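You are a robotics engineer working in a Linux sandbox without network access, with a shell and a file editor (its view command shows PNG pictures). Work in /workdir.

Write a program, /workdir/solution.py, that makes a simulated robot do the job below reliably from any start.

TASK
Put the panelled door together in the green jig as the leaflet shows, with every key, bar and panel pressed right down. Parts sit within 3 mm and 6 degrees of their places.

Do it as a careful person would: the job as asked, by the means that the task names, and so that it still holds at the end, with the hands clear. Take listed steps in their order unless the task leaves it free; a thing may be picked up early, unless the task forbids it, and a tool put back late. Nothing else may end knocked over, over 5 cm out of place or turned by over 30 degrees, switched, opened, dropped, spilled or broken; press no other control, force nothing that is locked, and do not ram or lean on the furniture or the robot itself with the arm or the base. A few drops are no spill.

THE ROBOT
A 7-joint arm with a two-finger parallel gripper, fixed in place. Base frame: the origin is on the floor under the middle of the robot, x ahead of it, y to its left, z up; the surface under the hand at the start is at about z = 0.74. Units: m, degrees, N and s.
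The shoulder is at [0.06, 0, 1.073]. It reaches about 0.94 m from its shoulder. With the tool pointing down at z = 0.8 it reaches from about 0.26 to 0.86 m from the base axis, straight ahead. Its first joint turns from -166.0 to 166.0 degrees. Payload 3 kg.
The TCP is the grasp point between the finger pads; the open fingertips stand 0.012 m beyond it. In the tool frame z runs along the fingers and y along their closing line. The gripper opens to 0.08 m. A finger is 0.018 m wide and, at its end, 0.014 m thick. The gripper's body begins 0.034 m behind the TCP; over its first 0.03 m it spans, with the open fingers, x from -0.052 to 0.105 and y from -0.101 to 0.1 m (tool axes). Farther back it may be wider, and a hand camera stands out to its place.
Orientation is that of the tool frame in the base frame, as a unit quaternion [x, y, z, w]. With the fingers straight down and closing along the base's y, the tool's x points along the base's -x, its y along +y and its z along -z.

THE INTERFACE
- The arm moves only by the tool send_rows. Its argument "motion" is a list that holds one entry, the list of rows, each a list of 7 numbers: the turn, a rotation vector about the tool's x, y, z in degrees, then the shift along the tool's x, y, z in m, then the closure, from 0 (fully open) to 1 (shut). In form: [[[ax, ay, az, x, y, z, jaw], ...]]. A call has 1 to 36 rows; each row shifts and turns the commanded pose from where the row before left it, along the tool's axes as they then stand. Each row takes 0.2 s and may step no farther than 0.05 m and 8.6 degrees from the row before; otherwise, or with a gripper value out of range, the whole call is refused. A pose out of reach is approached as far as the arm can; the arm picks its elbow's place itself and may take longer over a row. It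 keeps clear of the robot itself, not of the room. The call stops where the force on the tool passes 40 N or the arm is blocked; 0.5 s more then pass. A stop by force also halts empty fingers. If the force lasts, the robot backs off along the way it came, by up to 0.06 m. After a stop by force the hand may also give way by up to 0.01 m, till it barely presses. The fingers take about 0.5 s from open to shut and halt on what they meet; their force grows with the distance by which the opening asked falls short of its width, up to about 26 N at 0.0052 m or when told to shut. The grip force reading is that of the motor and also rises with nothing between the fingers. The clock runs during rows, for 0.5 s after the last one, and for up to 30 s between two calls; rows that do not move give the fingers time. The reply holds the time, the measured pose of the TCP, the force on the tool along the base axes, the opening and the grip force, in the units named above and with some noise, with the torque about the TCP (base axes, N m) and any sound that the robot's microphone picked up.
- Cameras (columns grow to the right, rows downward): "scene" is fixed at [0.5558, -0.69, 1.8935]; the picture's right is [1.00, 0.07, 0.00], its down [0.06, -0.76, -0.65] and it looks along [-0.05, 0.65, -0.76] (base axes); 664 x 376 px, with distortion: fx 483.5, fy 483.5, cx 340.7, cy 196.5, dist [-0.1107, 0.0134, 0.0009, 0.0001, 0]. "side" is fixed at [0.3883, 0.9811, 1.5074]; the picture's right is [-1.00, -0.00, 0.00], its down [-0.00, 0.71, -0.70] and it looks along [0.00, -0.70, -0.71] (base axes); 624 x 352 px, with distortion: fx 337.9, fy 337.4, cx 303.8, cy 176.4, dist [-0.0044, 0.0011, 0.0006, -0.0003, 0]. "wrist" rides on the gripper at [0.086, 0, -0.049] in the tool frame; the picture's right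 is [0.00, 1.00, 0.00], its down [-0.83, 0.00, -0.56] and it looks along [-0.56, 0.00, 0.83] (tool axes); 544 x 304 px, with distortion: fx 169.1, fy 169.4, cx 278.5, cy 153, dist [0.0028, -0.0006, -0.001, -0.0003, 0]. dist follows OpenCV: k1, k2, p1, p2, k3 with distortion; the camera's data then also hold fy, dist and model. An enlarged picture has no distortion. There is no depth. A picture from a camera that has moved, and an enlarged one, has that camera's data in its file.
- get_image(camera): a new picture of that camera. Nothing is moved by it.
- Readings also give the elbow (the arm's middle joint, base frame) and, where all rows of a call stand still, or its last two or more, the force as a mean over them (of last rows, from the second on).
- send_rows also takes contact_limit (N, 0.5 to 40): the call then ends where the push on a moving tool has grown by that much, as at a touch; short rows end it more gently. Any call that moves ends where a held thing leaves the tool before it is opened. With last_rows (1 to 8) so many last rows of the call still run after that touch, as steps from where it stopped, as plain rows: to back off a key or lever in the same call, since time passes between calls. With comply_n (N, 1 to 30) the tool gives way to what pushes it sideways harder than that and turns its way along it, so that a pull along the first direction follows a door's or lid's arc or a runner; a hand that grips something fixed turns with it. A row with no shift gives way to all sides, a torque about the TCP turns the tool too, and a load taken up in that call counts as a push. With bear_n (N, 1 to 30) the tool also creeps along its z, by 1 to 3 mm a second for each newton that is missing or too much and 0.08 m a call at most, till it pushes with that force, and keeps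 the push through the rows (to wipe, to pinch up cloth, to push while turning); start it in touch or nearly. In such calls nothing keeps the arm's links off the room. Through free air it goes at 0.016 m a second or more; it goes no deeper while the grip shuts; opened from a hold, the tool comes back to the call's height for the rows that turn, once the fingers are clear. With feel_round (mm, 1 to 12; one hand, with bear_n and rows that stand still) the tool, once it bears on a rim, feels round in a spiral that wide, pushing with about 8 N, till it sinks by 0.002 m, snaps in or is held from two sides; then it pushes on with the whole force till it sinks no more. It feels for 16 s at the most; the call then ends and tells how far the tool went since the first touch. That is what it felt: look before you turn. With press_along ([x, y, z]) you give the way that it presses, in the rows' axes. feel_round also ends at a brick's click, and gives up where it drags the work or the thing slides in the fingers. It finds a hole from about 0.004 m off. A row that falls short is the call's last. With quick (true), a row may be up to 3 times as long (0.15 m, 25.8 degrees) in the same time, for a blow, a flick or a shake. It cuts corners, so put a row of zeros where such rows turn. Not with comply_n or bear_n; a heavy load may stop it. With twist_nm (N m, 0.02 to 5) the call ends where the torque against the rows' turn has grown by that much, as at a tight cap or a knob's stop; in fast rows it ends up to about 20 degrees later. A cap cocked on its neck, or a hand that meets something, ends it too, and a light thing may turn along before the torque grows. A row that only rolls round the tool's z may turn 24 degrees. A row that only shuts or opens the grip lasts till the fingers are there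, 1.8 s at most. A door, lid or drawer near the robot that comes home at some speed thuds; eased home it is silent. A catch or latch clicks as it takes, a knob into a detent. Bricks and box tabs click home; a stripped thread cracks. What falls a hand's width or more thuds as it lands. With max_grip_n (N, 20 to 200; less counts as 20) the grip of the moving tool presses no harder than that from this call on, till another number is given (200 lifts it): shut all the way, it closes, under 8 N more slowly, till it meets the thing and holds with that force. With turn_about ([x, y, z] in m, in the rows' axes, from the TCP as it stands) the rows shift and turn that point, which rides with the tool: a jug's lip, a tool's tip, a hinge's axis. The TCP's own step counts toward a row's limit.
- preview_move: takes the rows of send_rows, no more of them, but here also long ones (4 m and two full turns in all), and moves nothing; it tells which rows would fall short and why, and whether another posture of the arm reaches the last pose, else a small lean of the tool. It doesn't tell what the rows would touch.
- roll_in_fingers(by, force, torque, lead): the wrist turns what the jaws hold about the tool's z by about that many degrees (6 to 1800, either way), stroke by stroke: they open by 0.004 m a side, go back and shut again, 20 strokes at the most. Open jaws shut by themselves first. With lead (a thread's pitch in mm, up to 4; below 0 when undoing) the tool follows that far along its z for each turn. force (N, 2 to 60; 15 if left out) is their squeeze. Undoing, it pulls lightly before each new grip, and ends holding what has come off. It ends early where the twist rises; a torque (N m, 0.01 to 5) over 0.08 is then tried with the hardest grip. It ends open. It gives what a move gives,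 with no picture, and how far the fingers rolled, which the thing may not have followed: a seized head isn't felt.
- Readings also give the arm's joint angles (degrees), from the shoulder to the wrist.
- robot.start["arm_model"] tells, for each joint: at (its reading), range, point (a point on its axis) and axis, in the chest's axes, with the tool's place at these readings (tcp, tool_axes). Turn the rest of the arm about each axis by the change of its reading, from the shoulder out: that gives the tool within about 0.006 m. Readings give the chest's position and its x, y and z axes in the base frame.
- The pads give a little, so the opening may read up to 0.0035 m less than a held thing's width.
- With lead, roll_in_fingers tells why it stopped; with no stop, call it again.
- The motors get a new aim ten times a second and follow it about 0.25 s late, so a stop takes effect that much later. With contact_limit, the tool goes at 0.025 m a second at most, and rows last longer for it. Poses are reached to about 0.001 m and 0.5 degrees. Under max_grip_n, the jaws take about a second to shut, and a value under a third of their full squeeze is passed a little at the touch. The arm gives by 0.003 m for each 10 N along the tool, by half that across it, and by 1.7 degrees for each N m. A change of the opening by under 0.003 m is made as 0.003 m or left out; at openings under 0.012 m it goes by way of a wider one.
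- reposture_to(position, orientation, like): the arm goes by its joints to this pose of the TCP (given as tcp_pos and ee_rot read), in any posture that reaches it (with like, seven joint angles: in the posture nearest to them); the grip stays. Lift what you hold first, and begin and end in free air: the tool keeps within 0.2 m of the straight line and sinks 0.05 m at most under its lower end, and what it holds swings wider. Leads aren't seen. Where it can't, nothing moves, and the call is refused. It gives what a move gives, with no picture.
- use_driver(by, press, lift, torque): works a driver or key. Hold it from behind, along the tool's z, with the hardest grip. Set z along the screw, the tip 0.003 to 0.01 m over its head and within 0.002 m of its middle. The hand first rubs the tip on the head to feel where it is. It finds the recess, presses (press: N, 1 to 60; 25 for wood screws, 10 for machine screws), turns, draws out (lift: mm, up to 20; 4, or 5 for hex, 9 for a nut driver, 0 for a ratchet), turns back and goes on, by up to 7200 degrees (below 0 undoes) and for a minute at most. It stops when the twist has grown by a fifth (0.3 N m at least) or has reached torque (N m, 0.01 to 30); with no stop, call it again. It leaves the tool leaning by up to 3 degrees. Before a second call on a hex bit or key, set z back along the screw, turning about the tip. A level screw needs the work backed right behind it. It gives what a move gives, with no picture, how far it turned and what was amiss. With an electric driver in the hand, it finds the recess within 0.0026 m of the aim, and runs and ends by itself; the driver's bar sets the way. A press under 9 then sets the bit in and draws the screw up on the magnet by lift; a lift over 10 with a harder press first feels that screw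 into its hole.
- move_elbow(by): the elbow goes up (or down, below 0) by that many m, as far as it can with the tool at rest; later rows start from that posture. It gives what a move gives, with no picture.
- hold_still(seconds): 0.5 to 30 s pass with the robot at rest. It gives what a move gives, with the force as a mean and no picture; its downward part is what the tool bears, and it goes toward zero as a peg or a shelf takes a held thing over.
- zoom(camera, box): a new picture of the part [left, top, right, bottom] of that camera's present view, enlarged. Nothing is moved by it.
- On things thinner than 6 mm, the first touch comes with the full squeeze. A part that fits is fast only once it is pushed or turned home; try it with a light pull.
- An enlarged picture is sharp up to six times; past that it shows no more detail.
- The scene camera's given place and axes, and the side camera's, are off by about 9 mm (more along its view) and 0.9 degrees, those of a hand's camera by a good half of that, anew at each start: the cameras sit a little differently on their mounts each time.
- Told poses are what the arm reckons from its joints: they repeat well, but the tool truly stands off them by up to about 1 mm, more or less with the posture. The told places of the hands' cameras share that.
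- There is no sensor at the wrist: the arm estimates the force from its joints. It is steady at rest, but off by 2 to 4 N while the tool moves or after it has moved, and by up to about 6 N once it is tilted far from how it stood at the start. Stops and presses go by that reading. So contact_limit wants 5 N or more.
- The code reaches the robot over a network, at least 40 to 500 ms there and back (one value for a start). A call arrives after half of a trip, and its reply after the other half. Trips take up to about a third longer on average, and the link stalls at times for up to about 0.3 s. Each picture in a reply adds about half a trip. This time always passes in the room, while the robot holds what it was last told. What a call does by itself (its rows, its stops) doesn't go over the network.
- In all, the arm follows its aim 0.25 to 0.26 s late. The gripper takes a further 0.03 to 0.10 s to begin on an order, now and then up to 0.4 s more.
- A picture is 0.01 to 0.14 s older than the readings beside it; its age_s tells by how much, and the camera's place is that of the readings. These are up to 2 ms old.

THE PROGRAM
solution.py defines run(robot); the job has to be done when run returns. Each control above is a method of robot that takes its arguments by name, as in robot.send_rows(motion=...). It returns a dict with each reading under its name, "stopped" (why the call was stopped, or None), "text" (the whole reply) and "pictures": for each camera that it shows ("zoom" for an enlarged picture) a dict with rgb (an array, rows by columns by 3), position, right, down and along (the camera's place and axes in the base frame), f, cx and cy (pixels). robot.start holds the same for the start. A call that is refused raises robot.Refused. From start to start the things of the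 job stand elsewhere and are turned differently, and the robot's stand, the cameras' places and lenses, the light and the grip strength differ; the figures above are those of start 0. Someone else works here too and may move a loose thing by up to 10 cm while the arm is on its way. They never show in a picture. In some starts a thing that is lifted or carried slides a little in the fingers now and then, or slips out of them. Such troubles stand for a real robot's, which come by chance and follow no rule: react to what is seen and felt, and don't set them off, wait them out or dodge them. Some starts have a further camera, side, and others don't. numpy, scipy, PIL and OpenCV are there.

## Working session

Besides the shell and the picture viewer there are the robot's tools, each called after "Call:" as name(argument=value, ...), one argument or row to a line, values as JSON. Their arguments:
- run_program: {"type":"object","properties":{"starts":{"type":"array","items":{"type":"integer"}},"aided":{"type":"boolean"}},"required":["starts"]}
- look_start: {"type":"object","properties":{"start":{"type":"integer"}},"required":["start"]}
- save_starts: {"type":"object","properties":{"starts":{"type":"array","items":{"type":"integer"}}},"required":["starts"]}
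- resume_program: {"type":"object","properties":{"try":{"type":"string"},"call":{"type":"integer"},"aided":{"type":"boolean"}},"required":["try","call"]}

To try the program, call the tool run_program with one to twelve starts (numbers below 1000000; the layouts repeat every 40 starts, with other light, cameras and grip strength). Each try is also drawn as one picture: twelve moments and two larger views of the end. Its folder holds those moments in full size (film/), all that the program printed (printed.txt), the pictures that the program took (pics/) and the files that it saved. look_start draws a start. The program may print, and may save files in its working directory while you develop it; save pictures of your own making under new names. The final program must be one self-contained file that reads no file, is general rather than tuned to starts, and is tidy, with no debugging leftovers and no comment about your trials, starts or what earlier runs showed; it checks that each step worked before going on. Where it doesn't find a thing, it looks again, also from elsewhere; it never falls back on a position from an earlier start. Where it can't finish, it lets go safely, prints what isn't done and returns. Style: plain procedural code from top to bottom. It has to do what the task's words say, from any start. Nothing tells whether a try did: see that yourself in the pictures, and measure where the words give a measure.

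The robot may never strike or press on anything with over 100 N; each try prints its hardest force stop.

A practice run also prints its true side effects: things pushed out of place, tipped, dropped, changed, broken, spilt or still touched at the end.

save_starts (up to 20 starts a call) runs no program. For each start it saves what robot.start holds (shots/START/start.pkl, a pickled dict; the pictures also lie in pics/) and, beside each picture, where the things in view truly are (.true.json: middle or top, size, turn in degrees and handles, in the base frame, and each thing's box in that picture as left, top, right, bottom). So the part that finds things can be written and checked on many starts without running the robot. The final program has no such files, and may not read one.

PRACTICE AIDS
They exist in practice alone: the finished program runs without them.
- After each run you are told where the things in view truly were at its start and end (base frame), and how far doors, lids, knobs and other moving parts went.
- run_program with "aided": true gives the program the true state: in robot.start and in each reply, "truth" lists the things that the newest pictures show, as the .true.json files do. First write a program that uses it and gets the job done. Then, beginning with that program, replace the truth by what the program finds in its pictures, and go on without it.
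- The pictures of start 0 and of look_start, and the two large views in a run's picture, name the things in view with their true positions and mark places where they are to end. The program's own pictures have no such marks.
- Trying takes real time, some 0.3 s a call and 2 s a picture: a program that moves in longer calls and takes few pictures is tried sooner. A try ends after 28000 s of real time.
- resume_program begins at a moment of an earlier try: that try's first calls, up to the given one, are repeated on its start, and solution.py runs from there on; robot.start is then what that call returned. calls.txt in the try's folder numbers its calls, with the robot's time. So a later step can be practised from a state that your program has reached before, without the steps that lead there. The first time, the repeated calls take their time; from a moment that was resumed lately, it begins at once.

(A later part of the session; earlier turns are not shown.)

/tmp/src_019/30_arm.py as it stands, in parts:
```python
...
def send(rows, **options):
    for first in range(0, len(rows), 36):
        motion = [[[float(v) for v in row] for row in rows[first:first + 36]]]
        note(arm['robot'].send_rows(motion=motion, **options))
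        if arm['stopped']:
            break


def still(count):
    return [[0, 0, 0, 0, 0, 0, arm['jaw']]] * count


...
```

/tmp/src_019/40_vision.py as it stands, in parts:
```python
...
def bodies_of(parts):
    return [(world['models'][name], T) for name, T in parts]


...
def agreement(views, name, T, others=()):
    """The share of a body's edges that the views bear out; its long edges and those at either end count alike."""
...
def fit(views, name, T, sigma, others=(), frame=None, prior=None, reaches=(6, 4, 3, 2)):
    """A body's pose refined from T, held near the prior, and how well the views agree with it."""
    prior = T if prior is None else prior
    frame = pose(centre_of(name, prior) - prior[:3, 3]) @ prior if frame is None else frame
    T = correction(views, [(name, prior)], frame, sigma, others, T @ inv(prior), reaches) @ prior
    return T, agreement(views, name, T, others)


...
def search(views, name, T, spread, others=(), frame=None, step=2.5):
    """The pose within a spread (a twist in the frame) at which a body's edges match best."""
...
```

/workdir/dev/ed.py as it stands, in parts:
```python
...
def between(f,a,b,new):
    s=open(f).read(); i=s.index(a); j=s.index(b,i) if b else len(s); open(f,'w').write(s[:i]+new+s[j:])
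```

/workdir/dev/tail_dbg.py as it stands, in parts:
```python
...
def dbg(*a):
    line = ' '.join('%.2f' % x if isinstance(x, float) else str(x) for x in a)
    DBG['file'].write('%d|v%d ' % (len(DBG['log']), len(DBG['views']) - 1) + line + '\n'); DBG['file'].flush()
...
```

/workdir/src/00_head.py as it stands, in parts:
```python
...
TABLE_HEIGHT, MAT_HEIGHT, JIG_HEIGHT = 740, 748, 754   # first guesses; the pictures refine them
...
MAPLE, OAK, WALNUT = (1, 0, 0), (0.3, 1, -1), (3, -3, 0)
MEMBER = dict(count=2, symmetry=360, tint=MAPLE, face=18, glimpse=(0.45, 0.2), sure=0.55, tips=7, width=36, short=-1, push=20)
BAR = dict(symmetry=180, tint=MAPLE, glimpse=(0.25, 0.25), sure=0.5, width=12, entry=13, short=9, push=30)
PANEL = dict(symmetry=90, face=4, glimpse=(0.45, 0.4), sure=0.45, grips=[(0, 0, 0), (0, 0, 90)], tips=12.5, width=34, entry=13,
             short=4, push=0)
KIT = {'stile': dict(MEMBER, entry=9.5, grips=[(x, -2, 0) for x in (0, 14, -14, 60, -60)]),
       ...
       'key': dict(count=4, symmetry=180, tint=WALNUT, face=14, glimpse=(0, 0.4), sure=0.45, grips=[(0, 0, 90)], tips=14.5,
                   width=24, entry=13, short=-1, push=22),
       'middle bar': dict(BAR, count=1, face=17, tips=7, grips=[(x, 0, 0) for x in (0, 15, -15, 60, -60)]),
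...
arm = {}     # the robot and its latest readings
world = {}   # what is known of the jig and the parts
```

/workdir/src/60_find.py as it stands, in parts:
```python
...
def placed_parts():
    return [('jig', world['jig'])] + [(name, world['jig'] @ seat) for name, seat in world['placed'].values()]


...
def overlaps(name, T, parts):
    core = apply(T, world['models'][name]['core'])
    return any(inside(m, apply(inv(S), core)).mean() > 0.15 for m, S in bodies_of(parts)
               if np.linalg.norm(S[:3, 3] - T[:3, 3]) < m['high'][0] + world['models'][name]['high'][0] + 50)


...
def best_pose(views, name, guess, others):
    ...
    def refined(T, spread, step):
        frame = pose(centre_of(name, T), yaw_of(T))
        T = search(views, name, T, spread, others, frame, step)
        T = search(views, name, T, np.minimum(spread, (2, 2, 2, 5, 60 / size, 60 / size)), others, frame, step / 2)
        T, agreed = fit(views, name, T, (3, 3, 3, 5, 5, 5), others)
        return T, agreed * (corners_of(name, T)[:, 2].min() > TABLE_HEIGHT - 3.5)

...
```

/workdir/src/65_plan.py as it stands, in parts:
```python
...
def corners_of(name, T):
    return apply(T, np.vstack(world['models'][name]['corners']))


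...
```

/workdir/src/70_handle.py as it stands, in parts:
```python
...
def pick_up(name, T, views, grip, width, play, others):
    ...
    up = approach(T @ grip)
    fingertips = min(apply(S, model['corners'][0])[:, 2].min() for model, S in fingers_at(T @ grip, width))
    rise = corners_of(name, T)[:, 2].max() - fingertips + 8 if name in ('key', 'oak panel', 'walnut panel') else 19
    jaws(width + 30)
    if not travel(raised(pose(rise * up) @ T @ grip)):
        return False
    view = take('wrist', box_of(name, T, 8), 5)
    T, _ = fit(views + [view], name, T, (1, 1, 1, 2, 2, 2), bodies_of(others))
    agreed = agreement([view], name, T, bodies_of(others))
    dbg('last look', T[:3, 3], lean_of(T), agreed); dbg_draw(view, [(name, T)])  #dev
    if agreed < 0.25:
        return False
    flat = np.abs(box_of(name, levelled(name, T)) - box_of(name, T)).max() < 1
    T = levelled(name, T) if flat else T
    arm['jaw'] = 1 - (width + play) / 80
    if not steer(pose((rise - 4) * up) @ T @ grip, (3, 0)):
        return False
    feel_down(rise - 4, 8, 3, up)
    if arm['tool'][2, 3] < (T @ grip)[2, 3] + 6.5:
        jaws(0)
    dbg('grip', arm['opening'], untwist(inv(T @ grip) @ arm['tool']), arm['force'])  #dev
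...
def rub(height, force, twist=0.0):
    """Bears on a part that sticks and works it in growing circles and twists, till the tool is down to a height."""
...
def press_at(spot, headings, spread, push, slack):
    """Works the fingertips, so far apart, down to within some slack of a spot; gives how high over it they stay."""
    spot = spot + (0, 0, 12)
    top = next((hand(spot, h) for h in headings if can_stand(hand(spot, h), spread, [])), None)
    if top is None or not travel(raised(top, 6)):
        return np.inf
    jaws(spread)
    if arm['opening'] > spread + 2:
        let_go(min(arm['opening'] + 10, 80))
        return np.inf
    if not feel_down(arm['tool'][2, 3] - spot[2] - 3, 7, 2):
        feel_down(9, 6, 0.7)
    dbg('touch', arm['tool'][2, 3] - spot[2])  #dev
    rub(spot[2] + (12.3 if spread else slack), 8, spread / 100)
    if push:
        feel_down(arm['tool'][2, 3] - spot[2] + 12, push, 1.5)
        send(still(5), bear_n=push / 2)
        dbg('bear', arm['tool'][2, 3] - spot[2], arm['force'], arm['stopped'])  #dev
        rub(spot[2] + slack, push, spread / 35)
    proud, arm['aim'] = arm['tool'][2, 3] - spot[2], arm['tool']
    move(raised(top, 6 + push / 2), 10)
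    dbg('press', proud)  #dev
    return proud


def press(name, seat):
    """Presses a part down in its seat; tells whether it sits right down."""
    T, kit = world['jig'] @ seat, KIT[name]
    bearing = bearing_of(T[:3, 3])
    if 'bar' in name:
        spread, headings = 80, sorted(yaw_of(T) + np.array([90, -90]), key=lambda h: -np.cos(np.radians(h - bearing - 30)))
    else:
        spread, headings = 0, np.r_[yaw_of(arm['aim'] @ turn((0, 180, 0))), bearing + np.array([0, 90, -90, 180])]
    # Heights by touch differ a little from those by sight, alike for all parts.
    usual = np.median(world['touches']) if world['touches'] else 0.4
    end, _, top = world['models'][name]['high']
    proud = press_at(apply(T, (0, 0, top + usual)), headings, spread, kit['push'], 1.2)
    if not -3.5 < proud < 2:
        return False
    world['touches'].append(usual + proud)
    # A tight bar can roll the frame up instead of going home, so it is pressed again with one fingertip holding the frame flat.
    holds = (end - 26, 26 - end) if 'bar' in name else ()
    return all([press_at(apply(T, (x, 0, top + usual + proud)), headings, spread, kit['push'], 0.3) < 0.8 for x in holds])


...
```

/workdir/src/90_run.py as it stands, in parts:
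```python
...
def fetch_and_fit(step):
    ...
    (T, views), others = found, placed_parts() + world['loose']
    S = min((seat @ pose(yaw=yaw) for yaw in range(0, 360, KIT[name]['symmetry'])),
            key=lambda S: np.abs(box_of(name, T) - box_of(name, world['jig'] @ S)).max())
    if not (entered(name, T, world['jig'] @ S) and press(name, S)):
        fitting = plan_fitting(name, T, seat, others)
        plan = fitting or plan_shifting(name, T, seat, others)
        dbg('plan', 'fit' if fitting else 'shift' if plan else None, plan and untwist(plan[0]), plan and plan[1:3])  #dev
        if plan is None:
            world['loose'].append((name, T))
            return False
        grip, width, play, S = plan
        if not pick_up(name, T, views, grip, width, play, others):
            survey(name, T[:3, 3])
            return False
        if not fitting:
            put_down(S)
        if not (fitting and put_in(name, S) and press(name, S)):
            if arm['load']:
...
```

View /tmp/a.png

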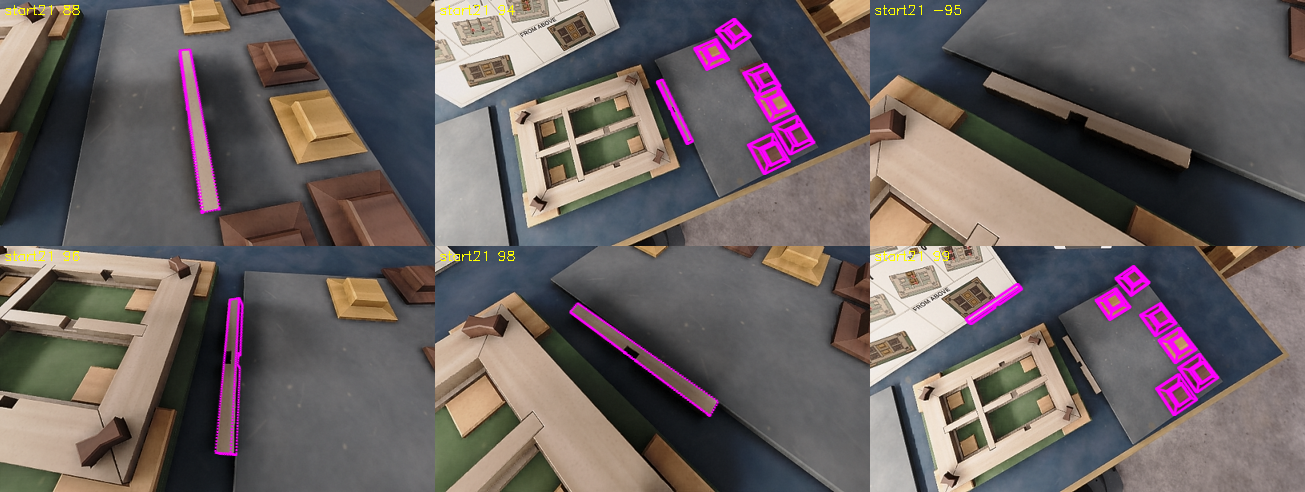

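```bash
cd /workdir && export OMP_NUM_THREADS=1; python - <<'E'
import sys; sys.path.insert(0,'dev'); from ed import *
H='src/70_handle.py'
between(H,"    rub(spot[2] + (12.3","    proud, arm['aim']","""    # The force grows in stages, so that a tight part slides in rather than snaps.
    for force in range(8, push + 1, 7):
        if push > 8:
            send(still(3), bear_n=force)
        dbg('bear', force, arm['tool'][2, 3] - spot[2], arm['force'], arm['stopped'])  #dev
        arm['aim'] = arm['tool']  #dev
        rub(spot[2] + slack, force, spread / 40)
""")
sub(H,"spread, kit['push'], 0.3) < 0.8","spread, kit['push'] + 7, 0.3) < 0.8")
sub(H,"""    agreed = agreement([view], name, T, bodies_of(others))
""","""    agreed = agreement([view], name, T, bodies_of(others))
    if agreed < 0.35:
        T = search([view], name, T, (3, 3, 0, 0, 0, 0), bodies_of(others), view['eye'])
        T, agreed = fit([view], name, T, (1, 1, 1, 1, 1, 1), bodies_of(others))
""")
h='src/00_head.py'
sub(h,"short=-1, push=20)","short=-1, push=22)")
sub(h,"short=9, push=30)","short=9, push=22)")
sub(h,"short=4, push=0)","short=4, push=8)")
sub('src/60_find.py',"return T, agreed * (corners_of(name, T)[:, 2].min() > TABLE_HEIGHT - 3.5)","return T, agreed * (corners_of(name, T)[:, 2].min() > TABLE_HEIGHT - 3.5 and not overlaps(name, T, placed_parts()))")
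sub('src/90_run.py',"            world['loose'].append((name, T))\n","            world['absent'].append((name, T))\n")
E
./build.sh
```

```text
1519 solution.py
```

Call:
run_program(
  starts=[41,42,45,47,50,53,58,65,68,73],
  aided=true,
)

```text
start 41: the program ran to its end; ended at 1248 s after 867 calls; force stops 3, the hardest at 49 N; side effects: none; picture: runs/039_start41/film.png
truly, at the start (base frame, m): long mitred stile middle [0.446, 0.255, 0.757], turned -4.0 degrees; short mitred rail middle [0.48, 0.117, 0.757], turned -4.0 degrees; short cross bar middle [0.428, -0.453, 0.754], turned 2.0 degrees; long mitred stile middle [0.442, 0.187, 0.757], turned -4.0 degrees; short mitred rail middle [0.475, 0.049, 0.757], turned -4.0 degrees; short cross bar middle [0.43, -0.493, 0.754], turned 2.0 degrees; long middle bar middle [0.446, -0.408, 0.757], turned 2.0 degrees; walnut panel middle [0.334, -0.605, 0.758], turned -88.0 degrees; walnut panel middle [0.484, -0.598, 0.758], turned -88.0 degrees; oak panel middle [0.409, -0.601, 0.758], turned -88.0 degrees; oak panel middle [0.573, -0.521, 0.758], turned -88.0 degrees; walnut panel middle [0.574, -0.602, 0.758], turned -170.0 degrees; walnut panel middle [0.321, -0.533, 0.758], turned -88.0 degrees; butterfly key middle [0.283, 0.156, 0.76], turned 39.0 degrees; butterfly key middle [0.294, 0.066, 0.76], turned -96.0 degrees; butterfly key middle [0.334, 0.137, 0.76], turned -53.0 degrees
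truly, at the end (base frame, m): long mitred stile middle [0.383, -0.191, 0.763], turned -90.0 degrees; short mitred rail middle [0.468, -0.07, 0.763], turned -180.0 degrees; short cross bar middle [0.468, -0.154, 0.766], turned 0.0 degrees; long mitred stile middle [0.551, -0.191, 0.763], turned 90.0 degrees; short mitred rail middle [0.468, -0.312, 0.763], turned 0.0 degrees; short cross bar middle [0.468, -0.228, 0.765], turned 0.0 degrees; long middle bar middle [0.468, -0.191, 0.763], turned 90.0 degrees; walnut panel middle [0.431, -0.117, 0.769], turned -90.0 degrees; walnut panel middle [0.505, -0.265, 0.769], turned -90.0 degrees; oak panel middle [0.505, -0.191, 0.769], turned -90.0 degrees; oak panel middle [0.431, -0.191, 0.769], turned -90.0 degrees; walnut panel middle [0.431, -0.265, 0.769], turned -180.0 degrees; walnut panel middle [0.505, -0.117, 0.769], turned -90.0 degrees; butterfly key middle [0.552, -0.069, 0.771], turned 135.0 degrees; butterfly key middle [0.553, -0.313, 0.771], turned 45.0 degrees; butterfly key middle [0.383, -0.07, 0.771], turned -135.0 degrees
real 1407 s; cpu 56 s; MB 313 calls 867 placed 17

start 42: the program ran to its end; ended at 2008 s after 1045 calls; force stops 0; side effects: none; picture: runs/039_start42/film.png
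truly, at the start (base frame, m): long mitred stile middle [0.234, 0.485, 0.757], turned 39.0 degrees; short mitred rail middle [0.353, 0.406, 0.757], turned 39.0 degrees; short cross bar middle [0.729, -0.033, 0.754], turned 47.0 degrees; long mitred stile middle [0.277, 0.432, 0.757], turned 39.0 degrees; short mitred rail middle [0.396, 0.354, 0.757], turned 39.0 degrees; short cross bar middle [0.758, -0.06, 0.754], turned 47.0 degrees; long middle bar middle [0.71, 0.012, 0.757], turned 47.0 degrees; walnut panel middle [0.77, -0.207, 0.758], turned -43.0 degrees; walnut panel middle [0.872, -0.096, 0.758], turned -43.0 degrees; oak panel middle [0.821, -0.152, 0.758], turned -43.0 degrees; oak panel middle [0.88, 0.021, 0.758], turned -43.0 degrees; walnut panel middle [0.922, -0.041, 0.758], turned -43.0 degrees; walnut panel middle [0.71, -0.165, 0.758], turned -43.0 degrees; butterfly key middle [0.201, 0.31, 0.76], turned 6.0 degrees; butterfly key middle [0.241, 0.26, 0.76], turned -15.0 degrees; butterfly key middle [0.251, 0.315, 0.76], turned -45.0 degrees
truly, at the end (base frame, m): long mitred stile middle [0.475, 0.137, 0.763], turned -46.0 degrees; short mitred rail middle [0.45, 0.283, 0.763], turned -135.0 degrees; short cross bar middle [0.729, -0.033, 0.754], turned 47.0 degrees; long mitred stile middle [0.595, 0.255, 0.763], turned 134.0 degrees; short mitred rail middle [0.62, 0.11, 0.763], turned 44.0 degrees; short cross bar middle [0.758, -0.06, 0.754], turned 47.0 degrees; long middle bar middle [0.71, 0.012, 0.757], turned 47.0 degrees; walnut panel middle [0.77, -0.207, 0.758], turned -43.0 degrees; walnut panel middle [0.872, -0.096, 0.758], turned -43.0 degrees; oak panel middle [0.821, -0.152, 0.758], turned -43.0 degrees; oak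 panel middle [0.88, 0.021, 0.758], turned -43.0 degrees; walnut panel middle [0.922, -0.041, 0.758], turned -43.0 degrees; walnut panel middle [0.71, -0.165, 0.758], turned -43.0 degrees; butterfly key middle [0.56, 0.05, 0.771], turned 179.0 degrees; butterfly key middle [0.681, 0.168, 0.771], turned -90.0 degrees; butterfly key middle [0.355, 0.414, 0.76], turned -47.0 degrees
Not done: key, middle bar, cross bar, cross bar, oak panel, oak panel, walnut panel, walnut panel, walnut panel, walnut panel
real 1897 s; cpu 154 s; MB 313 calls 1045 placed 7

start 45: the program ran to its end; ended at 1431 s after 842 calls; force stops 3, the hardest at 40 N; side effects: none; picture: runs/039_start45/film.png
truly, at the start (base frame, m): long mitred stile middle [0.171, 0.666, 0.757], turned 42.0 degrees; short mitred rail middle [0.292, 0.593, 0.757], turned 42.0 degrees; short cross bar middle [0.645, 0.16, 0.754], turned 46.0 degrees; long mitred stile middle [0.216, 0.616, 0.757], turned 42.0 degrees; short mitred rail middle [0.338, 0.542, 0.757], turned 42.0 degrees; short cross bar middle [0.674, 0.132, 0.754], turned 46.0 degrees; long middle bar middle [0.628, 0.205, 0.757], turned 46.0 degrees; walnut panel middle [0.682, -0.015, 0.758], turned -44.0 degrees; walnut panel middle [0.787, 0.093, 0.758], turned -44.0 degrees; oak panel middle [0.734, 0.039, 0.758], turned -44.0 degrees; oak panel middle [0.797, 0.211, 0.758], turned -44.0 degrees; walnut panel middle [0.839, 0.147, 0.758], turned -44.0 degrees; walnut panel middle [0.624, 0.028, 0.758], turned -44.0 degrees; butterfly key middle [0.16, 0.467, 0.76], turned -58.0 degrees; butterfly key middle [0.198, 0.425, 0.76], turned -50.0 degrees; butterfly key middle [0.194, 0.497, 0.76], turned -42.0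 degrees
truly, at the end (base frame, m): long mitred stile middle [0.442, 0.314, 0.763], turned -45.0 degrees; short mitred rail middle [0.415, 0.459, 0.763], turned -135.0 degrees; short cross bar middle [0.475, 0.399, 0.766], turned 45.0 degrees; long mitred stile middle [0.56, 0.433, 0.763], turned 135.0 degrees; short mitred rail middle [0.587, 0.288, 0.763], turned 45.0 degrees; short cross bar middle [0.527, 0.347, 0.766], turned 45.0 degrees; long middle bar middle [0.501, 0.374, 0.763], turned 135.0 degrees; walnut panel middle [0.422, 0.4, 0.769], turned -45.0 degrees; walnut panel middle [0.58, 0.347, 0.769], turned -45.0 degrees; oak panel middle [0.527, 0.4, 0.769], turned -45.0 degrees; oak panel middle [0.475, 0.348, 0.769], turned -45.0 degrees; walnut panel middle [0.527, 0.295, 0.769], turned -45.0 degrees; walnut panel middle [0.475, 0.452, 0.769], turned -45.0 degrees; butterfly key middle [0.475, 0.52, 0.771], turned 0.0 degrees; butterfly key middle [0.647, 0.347, 0.771], turned -90.0 degrees; butterfly key middle [0.355, 0.4, 0.771], turned -90.0 degrees
real 1587 s; cpu 56 s; MB 313 calls 842 placed 17

start 47: the program ran to its end; ended at 1439 s after 937 calls; force stops 5, the hardest at 50 N; side effects: none; picture: runs/039_start47/film.png
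truly, at the start (base frame, m): long mitred stile middle [0.503, 0.311, 0.757], turned -4.0 degrees; short mitred rail middle [0.493, 0.18, 0.757], turned -3.0 degrees; short cross bar middle [0.424, -0.421, 0.754], turned 0.0 degrees; long mitred stile middle [0.455, 0.25, 0.757], turned -3.0 degrees; short mitred rail middle [0.489, 0.112, 0.757], turned -3.0 degrees; short cross bar middle [0.424, -0.461, 0.754], turned 0.0 degrees; long middle bar middle [0.444, -0.377, 0.757], turned 0.0 degrees; walnut panel middle [0.324, -0.569, 0.758], turned -90.0 degrees; walnut panel middle [0.474, -0.569, 0.758], turned -90.0 degrees; oak panel middle [0.399, -0.569, 0.758], turned -90.0 degrees; oak panel middle [0.566, -0.495, 0.758], turned -90.0 degrees; walnut panel middle [0.549, -0.569, 0.758], turned -90.0 degrees; walnut panel middle [0.314, -0.497, 0.758], turned -90.0 degrees; butterfly key middle [0.319, 0.212, 0.76], turned 150.0 degrees; butterfly key middle [0.27, 0.146, 0.747], turned 81.0 degrees; butterfly key middle [0.356, 0.181, 0.76], turned -87.0 degrees
truly, at the end (base frame, m): long mitred stile middle [0.384, -0.14, 0.763], turned -90.0 degrees; short mitred rail middle [0.467, -0.261, 0.763], turned -1.0 degrees; short cross bar middle [0.468, -0.104, 0.765], turned 0.0 degrees; long mitred stile middle [0.552, -0.141, 0.763], turned 90.0 degrees; short mitred rail middle [0.469, -0.019, 0.763], turned 180.0 degrees; short cross bar middle [0.468, -0.177, 0.765], turned 0.0 degrees; long middle bar middle [0.468, -0.141, 0.763], turned 90.0 degrees; walnut panel middle [0.431, -0.066, 0.769], turned -90.0 degrees; walnut panel middle [0.504, -0.215, 0.769], turned -91.0 degrees; oak panel middle [0.505, -0.141, 0.769], turned -90.0 degrees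; oak panel middle [0.43, -0.14, 0.769], turned -90.0 degrees; walnut panel middle [0.43, -0.214, 0.769], turned -91.0 degrees; walnut panel middle [0.505, -0.067, 0.769], turned -90.0 degrees; butterfly key middle [0.554, -0.019, 0.771], turned 134.0 degrees; butterfly key middle [0.384, -0.018, 0.771], turned 45.0 degrees; butterfly key middle [0.552, -0.263, 0.771], turned -135.0 degrees
real 1698 s; cpu 86 s; MB 314 calls 937 placed 17

start 50: the program ran to its end; ended at 1485 s after 907 calls; force stops 0; side effects: none; picture: runs/039_start50/film.png
truly, at the start (base frame, m): long mitred stile middle [0.292, 0.707, 0.757], turned 57.0 degrees; short mitred rail middle [0.396, 0.593, 0.757], turned 44.0 degrees; short cross bar middle [0.721, 0.155, 0.754], turned 46.0 degrees; long mitred stile middle [0.318, 0.612, 0.757], turned 44.0 degrees; short mitred rail middle [0.444, 0.544, 0.757], turned 44.0 degrees; short cross bar middle [0.75, 0.127, 0.754], turned 46.0 degrees; long middle bar middle [0.704, 0.2, 0.757], turned 46.0 degrees; walnut panel middle [0.757, -0.02, 0.758], turned -44.0 degrees; walnut panel middle [0.862, 0.088, 0.758], turned -44.0 degrees; oak panel middle [0.81, 0.034, 0.758], turned -44.0 degrees; oak panel middle [0.874, 0.205, 0.758], turned -44.0 degrees; walnut panel middle [0.915, 0.141, 0.758], turned -44.0 degrees; walnut panel middle [0.699, 0.023, 0.758], turned -44.0 degrees; butterfly key middle [0.261, 0.45, 0.76], turned -63.0 degrees; butterfly key middle [0.31, 0.421, 0.76], turned -48.0 degrees; butterfly key middle [0.302, 0.492, 0.76], turned -40.0 degrees
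truly, at the end (base frame, m): long mitred stile middle [0.512, 0.314, 0.763], turned -45.0 degrees; short mitred rail middle [0.486, 0.459, 0.763], turned -135.0 degrees; short cross bar middle [0.546, 0.4, 0.766], turned 45.0 degrees; long mitred stile middle [0.631, 0.433, 0.763], turned 135.0 degrees; short mitred rail middle [0.658, 0.288, 0.763], turned 45.0 degrees; short cross bar middle [0.598, 0.348, 0.765], turned 45.0 degrees; long middle bar middle [0.572, 0.374, 0.763], turned 135.0 degrees; walnut panel middle [0.494, 0.4, 0.769], turned -45.0 degrees; walnut panel middle [0.651, 0.348, 0.769], turned -45.0 degrees; oak panel middle [0.598, 0.4, 0.769], turned -45.0 degrees; oak panel middle [0.546, 0.348, 0.769], turned -45.0 degrees; walnut panel middle [0.598, 0.295, 0.769], turned -45.0 degrees; walnut panel middle [0.546, 0.453, 0.769], turned -45.0 degrees; butterfly key middle [0.719, 0.347, 0.771], turned -87.0 degrees; butterfly key middle [0.546, 0.52, 0.771], turned -1.0 degrees; butterfly key middle [0.426, 0.399, 0.771], turned -90.0 degrees
real 1667 s; cpu 68 s; MB 307 calls 907 placed 17

start 53: the program ran to its end; ended at 1338 s after 865 calls; force stops 4, the hardest at 52 N; side effects: none; picture: runs/039_start53/film.png
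truly, at the start (base frame, m): long mitred stile middle [0.14, 0.645, 0.757], turned 43.0 degrees; short mitred rail middle [0.264, 0.573, 0.757], turned 43.0 degrees; short cross bar middle [0.629, 0.135, 0.754], turned 38.0 degrees; long mitred stile middle [0.187, 0.595, 0.757], turned 43.0 degrees; short mitred rail middle [0.31, 0.523, 0.757], turned 43.0 degrees; short cross bar middle [0.653, 0.103, 0.754], turned 38.0 degrees; long middle bar middle [0.617, 0.182, 0.757], turned 38.0 degrees; walnut panel middle [0.641, -0.043, 0.758], turned -52.0 degrees; walnut panel middle [0.759, 0.049, 0.758], turned -52.0 degrees; oak panel middle [0.7, 0.003, 0.758], turned -52.0 degrees; oak panel middle [0.786, 0.164, 0.758], turned -52.0 degrees; walnut panel middle [0.861, 0.105, 0.758], turned 143.0 degrees; walnut panel middle [0.589, 0.007, 0.758], turned -52.0 degrees; butterfly key middle [0.134, 0.446, 0.76], turned -57.0 degrees; butterfly key middle [0.172, 0.404, 0.76], turned -49.0 degrees; butterfly key middle [0.167, 0.476, 0.76], turned -41.0 degrees
truly, at the end (base frame, m): long mitred stile middle [0.406, 0.279, 0.763], turned -45.0 degrees; short mitred rail middle [0.379, 0.424, 0.763], turned -135.0 degrees; short cross bar middle [0.439, 0.364, 0.766], turned 45.0 degrees; long mitred stile middle [0.524, 0.397, 0.763], turned 135.0 degrees; short mitred rail middle [0.551, 0.252, 0.763], turned 45.0 degrees; short cross bar middle [0.491, 0.312, 0.765], turned 45.0 degrees; long middle bar middle [0.465, 0.338, 0.763], turned 135.0 degrees; walnut panel middle [0.386, 0.364, 0.769], turned -45.0 degrees; walnut panel middle [0.543, 0.312, 0.769], turned -45.0 degrees; oak panel middle [0.491, 0.365, 0.769], turned -45.0 degrees; oak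 panel middle [0.439, 0.312, 0.769], turned -45.0 degrees; walnut panel middle [0.491, 0.26, 0.769], turned 135.0 degrees; walnut panel middle [0.439, 0.417, 0.769], turned -45.0 degrees; butterfly key middle [0.438, 0.484, 0.771], turned 0.0 degrees; butterfly key middle [0.611, 0.311, 0.771], turned -90.0 degrees; butterfly key middle [0.319, 0.365, 0.771], turned -90.0 degrees
real 1480 s; cpu 66 s; MB 313 calls 865 placed 17

start 58: the program ran to its end; ended at 1290 s after 866 calls; force stops 5, the hardest at 56 N; side effects: none; picture: runs/039_start58/film.png
truly, at the start (base frame, m): long mitred stile middle [0.148, 0.529, 0.757], turned 45.0 degrees; short mitred rail middle [0.273, 0.461, 0.757], turned 45.0 degrees; short cross bar middle [0.615, 0.042, 0.754], turned 48.0 degrees; long mitred stile middle [0.196, 0.48, 0.757], turned 45.0 degrees; short mitred rail middle [0.321, 0.413, 0.757], turned 45.0 degrees; short cross bar middle [0.645, 0.015, 0.754], turned 48.0 degrees; long middle bar middle [0.595, 0.086, 0.757], turned 48.0 degrees; walnut panel middle [0.659, -0.131, 0.758], turned -42.0 degrees; walnut panel middle [0.759, -0.019, 0.758], turned -42.0 degrees; oak panel middle [0.709, -0.075, 0.758], turned -42.0 degrees; oak panel middle [0.764, 0.099, 0.758], turned -42.0 degrees; walnut panel middle [0.865, 0.073, 0.757], turned 14.0 degrees; walnut panel middle [0.599, -0.091, 0.758], turned -42.0 degrees; butterfly key middle [0.148, 0.329, 0.76], turned -55.0 degrees; butterfly key middle [0.187, 0.289, 0.76], turned -47.0 degrees; butterfly key middle [0.18, 0.361, 0.76], turned -39.0 degrees
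truly, at the end (base frame, m): long mitred stile middle [0.406, 0.207, 0.763], turned -45.0 degrees; short mitred rail middle [0.38, 0.352, 0.763], turned -135.0 degrees; short cross bar middle [0.439, 0.293, 0.765], turned 45.0 degrees; long mitred stile middle [0.525, 0.326, 0.763], turned 135.0 degrees; short mitred rail middle [0.551, 0.181, 0.763], turned 45.0 degrees; short cross bar middle [0.492, 0.24, 0.765], turned 45.0 degrees; long middle bar middle [0.466, 0.267, 0.763], turned 135.0 degrees; walnut panel middle [0.492, 0.188, 0.769], turned -45.0 degrees; walnut panel middle [0.387, 0.293, 0.769], turned -45.0 degrees; oak panel middle [0.492, 0.293, 0.769], turned -45.0 degrees; oak panel middle [0.439, 0.241, 0.769], turned -45.0 degrees; walnut panel middle [0.544, 0.241, 0.769], turned 45.0 degrees; walnut panel middle [0.439, 0.345, 0.769], turned -45.0 degrees; butterfly key middle [0.439, 0.413, 0.771], turned 0.0 degrees; butterfly key middle [0.612, 0.24, 0.771], turned -90.0 degrees; butterfly key middle [0.319, 0.293, 0.771], turned -90.0 degrees
real 1452 s; cpu 61 s; MB 313 calls 866 placed 17

start 65: the program ran to its end; ended at 2055 s after 1192 calls; force stops 0; side effects: none; picture: runs/039_start65/film.png
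truly, at the start (base frame, m): long mitred stile middle [0.204, 0.587, 0.757], turned 43.0 degrees; short mitred rail middle [0.328, 0.516, 0.757], turned 43.0 degrees; short cross bar middle [0.714, 0.045, 0.754], turned 44.0 degrees; long mitred stile middle [0.251, 0.537, 0.757], turned 43.0 degrees; short mitred rail middle [0.374, 0.467, 0.757], turned 43.0 degrees; short cross bar middle [0.742, 0.016, 0.754], turned 44.0 degrees; long middle bar middle [0.698, 0.09, 0.757], turned 44.0 degrees; walnut panel middle [0.745, -0.131, 0.758], turned -46.0 degrees; walnut panel middle [0.853, -0.026, 0.758], turned -46.0 degrees; oak panel middle [0.799, -0.079, 0.758], turned -46.0 degrees; oak panel middle [0.867, 0.091, 0.758], turned -46.0 degrees; walnut panel middle [0.939, 0.037, 0.758], turned 13.0 degrees; walnut panel middle [0.688, -0.086, 0.758], turned -46.0 degrees; butterfly key middle [0.199, 0.388, 0.76], turned -57.0 degrees; butterfly key middle [0.237, 0.347, 0.76], turned -49.0 degrees; butterfly key middle [0.232, 0.418, 0.76], turned -41.0 degrees
truly, at the end (base frame, m): long mitred stile middle [0.478, 0.207, 0.763], turned -45.0 degrees; short mitred rail middle [0.452, 0.352, 0.763], turned -135.0 degrees; short cross bar middle [0.513, 0.295, 0.772], turned 45.0 degrees; long mitred stile middle [0.599, 0.328, 0.768], turned 133.0 degrees; short mitred rail middle [0.623, 0.18, 0.763], turned 45.0 degrees; short cross bar middle [0.562, 0.241, 0.767], turned 45.0 degrees; long middle bar middle [0.537, 0.267, 0.763], turned 135.0 degrees; walnut panel middle [0.46, 0.292, 0.769], turned -45.0 degrees; walnut panel middle [0.616, 0.239, 0.77], turned -45.0 degrees; oak panel middle [0.558, 0.299, 0.767], turned -47.0 degrees; oak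 panel middle [0.51, 0.241, 0.769], turned -46.0 degrees; walnut panel middle [0.563, 0.188, 0.769], turned 44.0 degrees; walnut panel middle [0.514, 0.344, 0.769], turned -47.0 degrees; butterfly key middle [0.563, 0.12, 0.771], turned -3.0 degrees; butterfly key middle [0.391, 0.293, 0.771], turned -89.0 degrees; butterfly key middle [0.683, 0.239, 0.772], turned -87.0 degrees
Not done: stile, key, middle bar, cross bar, cross bar
real 3009 s; cpu 161 s; MB 307 calls 1192 placed 12

start 68: the program ran to its end; ended at 673 s after 347 calls; force stops 0; side effects: none; picture: runs/039_start68/film.png
truly, at the start (base frame, m): long mitred stile middle [0.119, 0.606, 0.757], turned 41.0 degrees; short mitred rail middle [0.24, 0.531, 0.757], turned 41.0 degrees; short cross bar middle [0.564, 0.085, 0.754], turned 45.0 degrees; long mitred stile middle [0.164, 0.554, 0.757], turned 41.0 degrees; short mitred rail middle [0.285, 0.479, 0.757], turned 41.0 degrees; short cross bar middle [0.592, 0.057, 0.754], turned 45.0 degrees; long middle bar middle [0.547, 0.13, 0.757], turned 45.0 degrees; walnut panel middle [0.597, -0.09, 0.758], turned -45.0 degrees; walnut panel middle [0.703, 0.015, 0.758], turned -45.0 degrees; oak panel middle [0.65, -0.037, 0.758], turned -45.0 degrees; oak panel middle [0.716, 0.133, 0.758], turned -45.0 degrees; walnut panel middle [0.757, 0.068, 0.758], turned -45.0 degrees; walnut panel middle [0.539, -0.046, 0.758], turned -45.0 degrees; butterfly key middle [0.084, 0.366, 0.747], turned -1.0 degrees; butterfly key middle [0.144, 0.364, 0.76], turned -51.0 degrees; butterfly key middle [0.141, 0.436, 0.76], turned -43.0 degrees
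truly, at the end (base frame, m): long mitred stile middle [0.369, 0.241, 0.763], turned -45.0 degrees; short mitred rail middle [0.342, 0.386, 0.763], turned -135.0 degrees; short cross bar middle [0.564, 0.085, 0.754], turned 45.0 degrees; long mitred stile middle [0.487, 0.361, 0.763], turned 135.0 degrees; short mitred rail middle [0.513, 0.215, 0.763], turned 45.0 degrees; short cross bar middle [0.592, 0.057, 0.754], turned 45.0 degrees; long middle bar middle [0.547, 0.13, 0.757], turned 45.0 degrees; walnut panel middle [0.597, -0.09, 0.758], turned -45.0 degrees; walnut panel middle [0.703, 0.015, 0.758], turned -45.0 degrees; oak panel middle [0.65, -0.037, 0.758], turned -45.0 degrees; oak panel middle [0.716, 0.133, 0.758], turned -45.0 degrees; walnut panel middle [0.757, 0.068, 0.758], turned -45.0 degrees; walnut panel middle [0.539, -0.046, 0.758], turned -45.0 degrees; butterfly key middle [0.285, 0.479, 0.755], turned -123.0 degrees; butterfly key middle [0.143, 0.365, 0.76], turned -51.0 degrees; butterfly key middle [0.141, 0.436, 0.76], turned -43.0 degrees
Not done: key, key, key, key, middle bar, cross bar, cross bar, oak panel, oak panel, walnut panel, walnut panel, walnut panel, walnut panel
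real 489 s; cpu 33 s; MB 313 calls 347 placed 4

start 73: the program ran to its end; ended at 1366 s after 913 calls; force stops 1, the hardest at 40 N; side effects: none; picture: runs/039_start73/film.png
truly, at the start (base frame, m): long mitred stile middle [0.269, 0.588, 0.757], turned 46.0 degrees; short mitred rail middle [0.395, 0.523, 0.757], turned 46.0 degrees; short cross bar middle [0.739, 0.07, 0.754], turned 48.0 degrees; long mitred stile middle [0.317, 0.541, 0.757], turned 46.0 degrees; short mitred rail middle [0.444, 0.475, 0.757], turned 46.0 degrees; short cross bar middle [0.769, 0.043, 0.754], turned 48.0 degrees; long middle bar middle [0.72, 0.114, 0.757], turned 48.0 degrees; walnut panel middle [0.782, -0.104, 0.758], turned -42.0 degrees; walnut panel middle [0.883, 0.008, 0.758], turned -42.0 degrees; oak panel middle [0.832, -0.048, 0.758], turned -42.0 degrees; oak panel middle [0.89, 0.125, 0.758], turned -42.0 degrees; walnut panel middle [0.933, 0.063, 0.758], turned -42.0 degrees; walnut panel middle [0.722, -0.063, 0.758], turned -42.0 degrees; butterfly key middle [0.272, 0.389, 0.76], turned -54.0 degrees; butterfly key middle [0.296, 0.342, 0.76], turned -15.0 degrees; butterfly key middle [0.303, 0.421, 0.76], turned -38.0 degrees
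truly, at the end (base frame, m): long mitred stile middle [0.513, 0.243, 0.763], turned -45.0 degrees; short mitred rail middle [0.487, 0.388, 0.763], turned -135.0 degrees; short cross bar middle [0.546, 0.329, 0.766], turned 45.0 degrees; long mitred stile middle [0.631, 0.361, 0.763], turned 135.0 degrees; short mitred rail middle [0.658, 0.217, 0.763], turned 45.0 degrees; short cross bar middle [0.598, 0.276, 0.765], turned 45.0 degrees; long middle bar middle [0.572, 0.302, 0.763], turned 135.0 degrees; walnut panel middle [0.494, 0.328, 0.769], turned -45.0 degrees; walnut panel middle [0.651, 0.276, 0.769], turned -45.0 degrees; oak panel middle [0.599, 0.328, 0.769], turned -45.0 degrees; oak panel middle [0.546, 0.277, 0.769], turned -45.0 degrees; walnut panel middle [0.599, 0.224, 0.769], turned -45.0 degrees; walnut panel middle [0.546, 0.38, 0.769], turned -45.0 degrees; butterfly key middle [0.546, 0.448, 0.771], turned 0.0 degrees; butterfly key middle [0.718, 0.276, 0.771], turned -91.0 degrees; butterfly key middle [0.426, 0.328, 0.771], turned -90.0 degrees
real 1566 s; cpu 73 s; MB 307 calls 913 placed 17
```

```bash
cd /workdir; wc -l src/*.py; cat src/00_head.py src/90_run.py
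```

```text
   49 src/00_head.py
  162 src/10_geom.py
   41 src/20_models.py
  134 src/30_arm.py
  226 src/40_vision.py
   74 src/45_travel.py
  112 src/50_jig.py
  188 src/60_find.py
  122 src/65_plan.py
  283 src/70_handle.py
   71 src/90_run.py
 1462 total
"""Puts the panelled door together in the green jig.

Lengths are in mm and angles in degrees. Poses are 4 x 4 matrices in the base frame.
A part's frame lies in the middle of its underside, x along its length.
The jig's frame lies in the middle of its green face, x along it and y away from the robot.
"""
import itertools

import cv2
import numpy as np
from scipy.optimize import least_squares
from scipy.spatial import cKDTree
from scipy.spatial.transform import Rotation

TABLE_HEIGHT, MAT_HEIGHT, JIG_HEIGHT = 740, 748, 754   # first guesses; the pictures refine them

CLEAR_HEIGHT = 792                                       # over everything that lies on the table

# symmetry: the turn after which a part looks the same; tint: weights on log red, green and blue that bring out
# its wood; face: the height of its widest face; glimpse: the least agreement of edges and contrast of colour in a
# wide view; sure: the least agreement in close views; grips: x, y and heading of the hand on it; tips: how high
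# over its underside the fingertips go; width: between the fingers; entry: how far it sinks into its seat; short:
# how far short of that it is let go; push: how hard it is then pressed down, in N,
# after a first light press, which is all that a panel's narrow ledges bear.
MAPLE, OAK, WALNUT = (1, 0, 0), (0.3, 1, -1), (3, -3, 0)
MEMBER = dict(count=2, symmetry=360, tint=MAPLE, face=18, glimpse=(0.45, 0.2), sure=0.55, tips=7, width=36, short=-1, push=22)
BAR = dict(symmetry=180, tint=MAPLE, glimpse=(0.25, 0.25), sure=0.5, width=12, entry=13, short=9, push=22)
PANEL = dict(symmetry=90, face=4, glimpse=(0.45, 0.4), sure=0.45, grips=[(0, 0, 0), (0, 0, 90)], tips=12.5, width=34, entry=13,
             short=4, push=8)
KIT = {'stile': dict(MEMBER, entry=9.5, grips=[(x, -2, 0) for x in (0, 14, -14, 60, -60)]),
       'rail': dict(MEMBER, entry=18, grips=[(x, -2, 0) for x in (15, -15, 35, -35)]),
       'key': dict(count=4, symmetry=180, tint=WALNUT, face=14, glimpse=(0, 0.4), sure=0.45, grips=[(0, 0, 90)], tips=14.5,
                   width=24, entry=13, short=-1, push=22),
       'middle bar': dict(BAR, count=1, face=17, tips=7, grips=[(x, 0, 0) for x in (0, 15, -15, 60, -60)]),
       'cross bar': dict(BAR, count=2, face=12, tips=2.5, grips=[(x, 0, 0) for x in (19, -19, 40, -40)]),
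       'oak panel': dict(PANEL, count=2, tint=OAK),
       'walnut panel': dict(PANEL, count=4, tint=WALNUT)}

# The leaflet's steps: each part with its place and heading in the jig.
STEPS = ([('stile', (0, 84, 0), 180), ('stile', (0, -84, 0), 0), ('rail', (121, 0, 0), 90), ('rail', (-121, 0, 0), -90)]
         + [('key', (122 * x, 85 * y, 5), -45 * x * y) for y in (1, -1) for x in (1, -1)]
         + [('middle bar', (0, 0, 0), 0), ('cross bar', (-37, 0, 5), 90), ('cross bar', (37, 0, 5), 90)]
         + [('oak panel', (0, y, 5), 0) for y in (37, -37)]
         + [('walnut panel', (x, y, 5), 0) for x in (-74, 74) for y in (37, -37)])

arm = {}     # the robot and its latest readings
world = {}   # what is known of the jig and the parts




# ---------------------------------------------------------------- the job

def fetch_and_fit(step):
    """One round of work on a step: moves a part into its seat, or nearer to that; tells whether it is in."""
    dbg_snap()  #dev
    name, seat = STEPS[step][0], pose(*STEPS[step][1:])
    found = locate(name)
    if found is None:
        return False
    (T, views), others = found, placed_parts() + world['loose']
    S = min((seat @ pose(yaw=yaw) for yaw in range(0, 360, KIT[name]['symmetry'])),
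            key=lambda S: np.abs(box_of(name, T) - box_of(name, world['jig'] @ S)).max())
    if not (entered(name, T, world['jig'] @ S) and press(name, S)):
        fitting = plan_fitting(name, T, seat, others)
        plan = fitting or plan_shifting(name, T, seat, others)
        dbg('plan', 'fit' if fitting else 'shift' if plan else None, plan and untwist(plan[0]), plan and plan[1:3])  #dev
        if plan is None:
            world['absent'].append((name, T))
            return False
        grip, width, play, S = plan
        if not pick_up(name, T, views, grip, width, play, others):
            survey(name, T[:3, 3])
            return False
        if not fitting:
            put_down(S)
        if not (fitting and put_in(name, S) and press(name, S)):
            if arm['load']:
                put_aside(others)
            world['loose'].insert(0, (name, settled(name, levelled(name, arm['left']))))
            return False
    world['placed'][step] = (name, S)
    check_door()
    return True


def press_all():
    """Presses all parts in the jig once more; one that isn't down counts as loose again."""
    for step, (name, seat) in sorted(world['placed'].items()):
        if not press(name, seat) and not press(name, seat):
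            world['loose'].insert(0, (name, world['jig'] @ seat))
            del world['placed'][step]


def steps_left():
    return [step for step in range(len(STEPS)) if step not in world['placed']]


def assemble():
    """Goes through the leaflet's steps till all parts are in and down, or till one has had too many rounds."""
    rounds = np.zeros(len(STEPS))
    while steps_left() and rounds.max() < 10:
        step = steps_left()[0]
        if not rounds[step]: dbg('=====', step, STEPS[step][0])  #dev
        rounds[step] += 1
        if fetch_and_fit(step) and not steps_left():
            dbg('=====', 17, 'final')  #dev
            press_all()


def run(robot):
    wake(robot)
    world.update(models=kit_models(), placed={}, loose=[], absent=[], spots=[], touches=[])
    if not find_jig():
        print('Not done: the jig was not found, so no part is in it.')
        return
    assemble()
    if steps_left():
        print('Not done:', ', '.join(STEPS[step][0] for step in steps_left()))
    move(raised(arm['aim'], 80))
```

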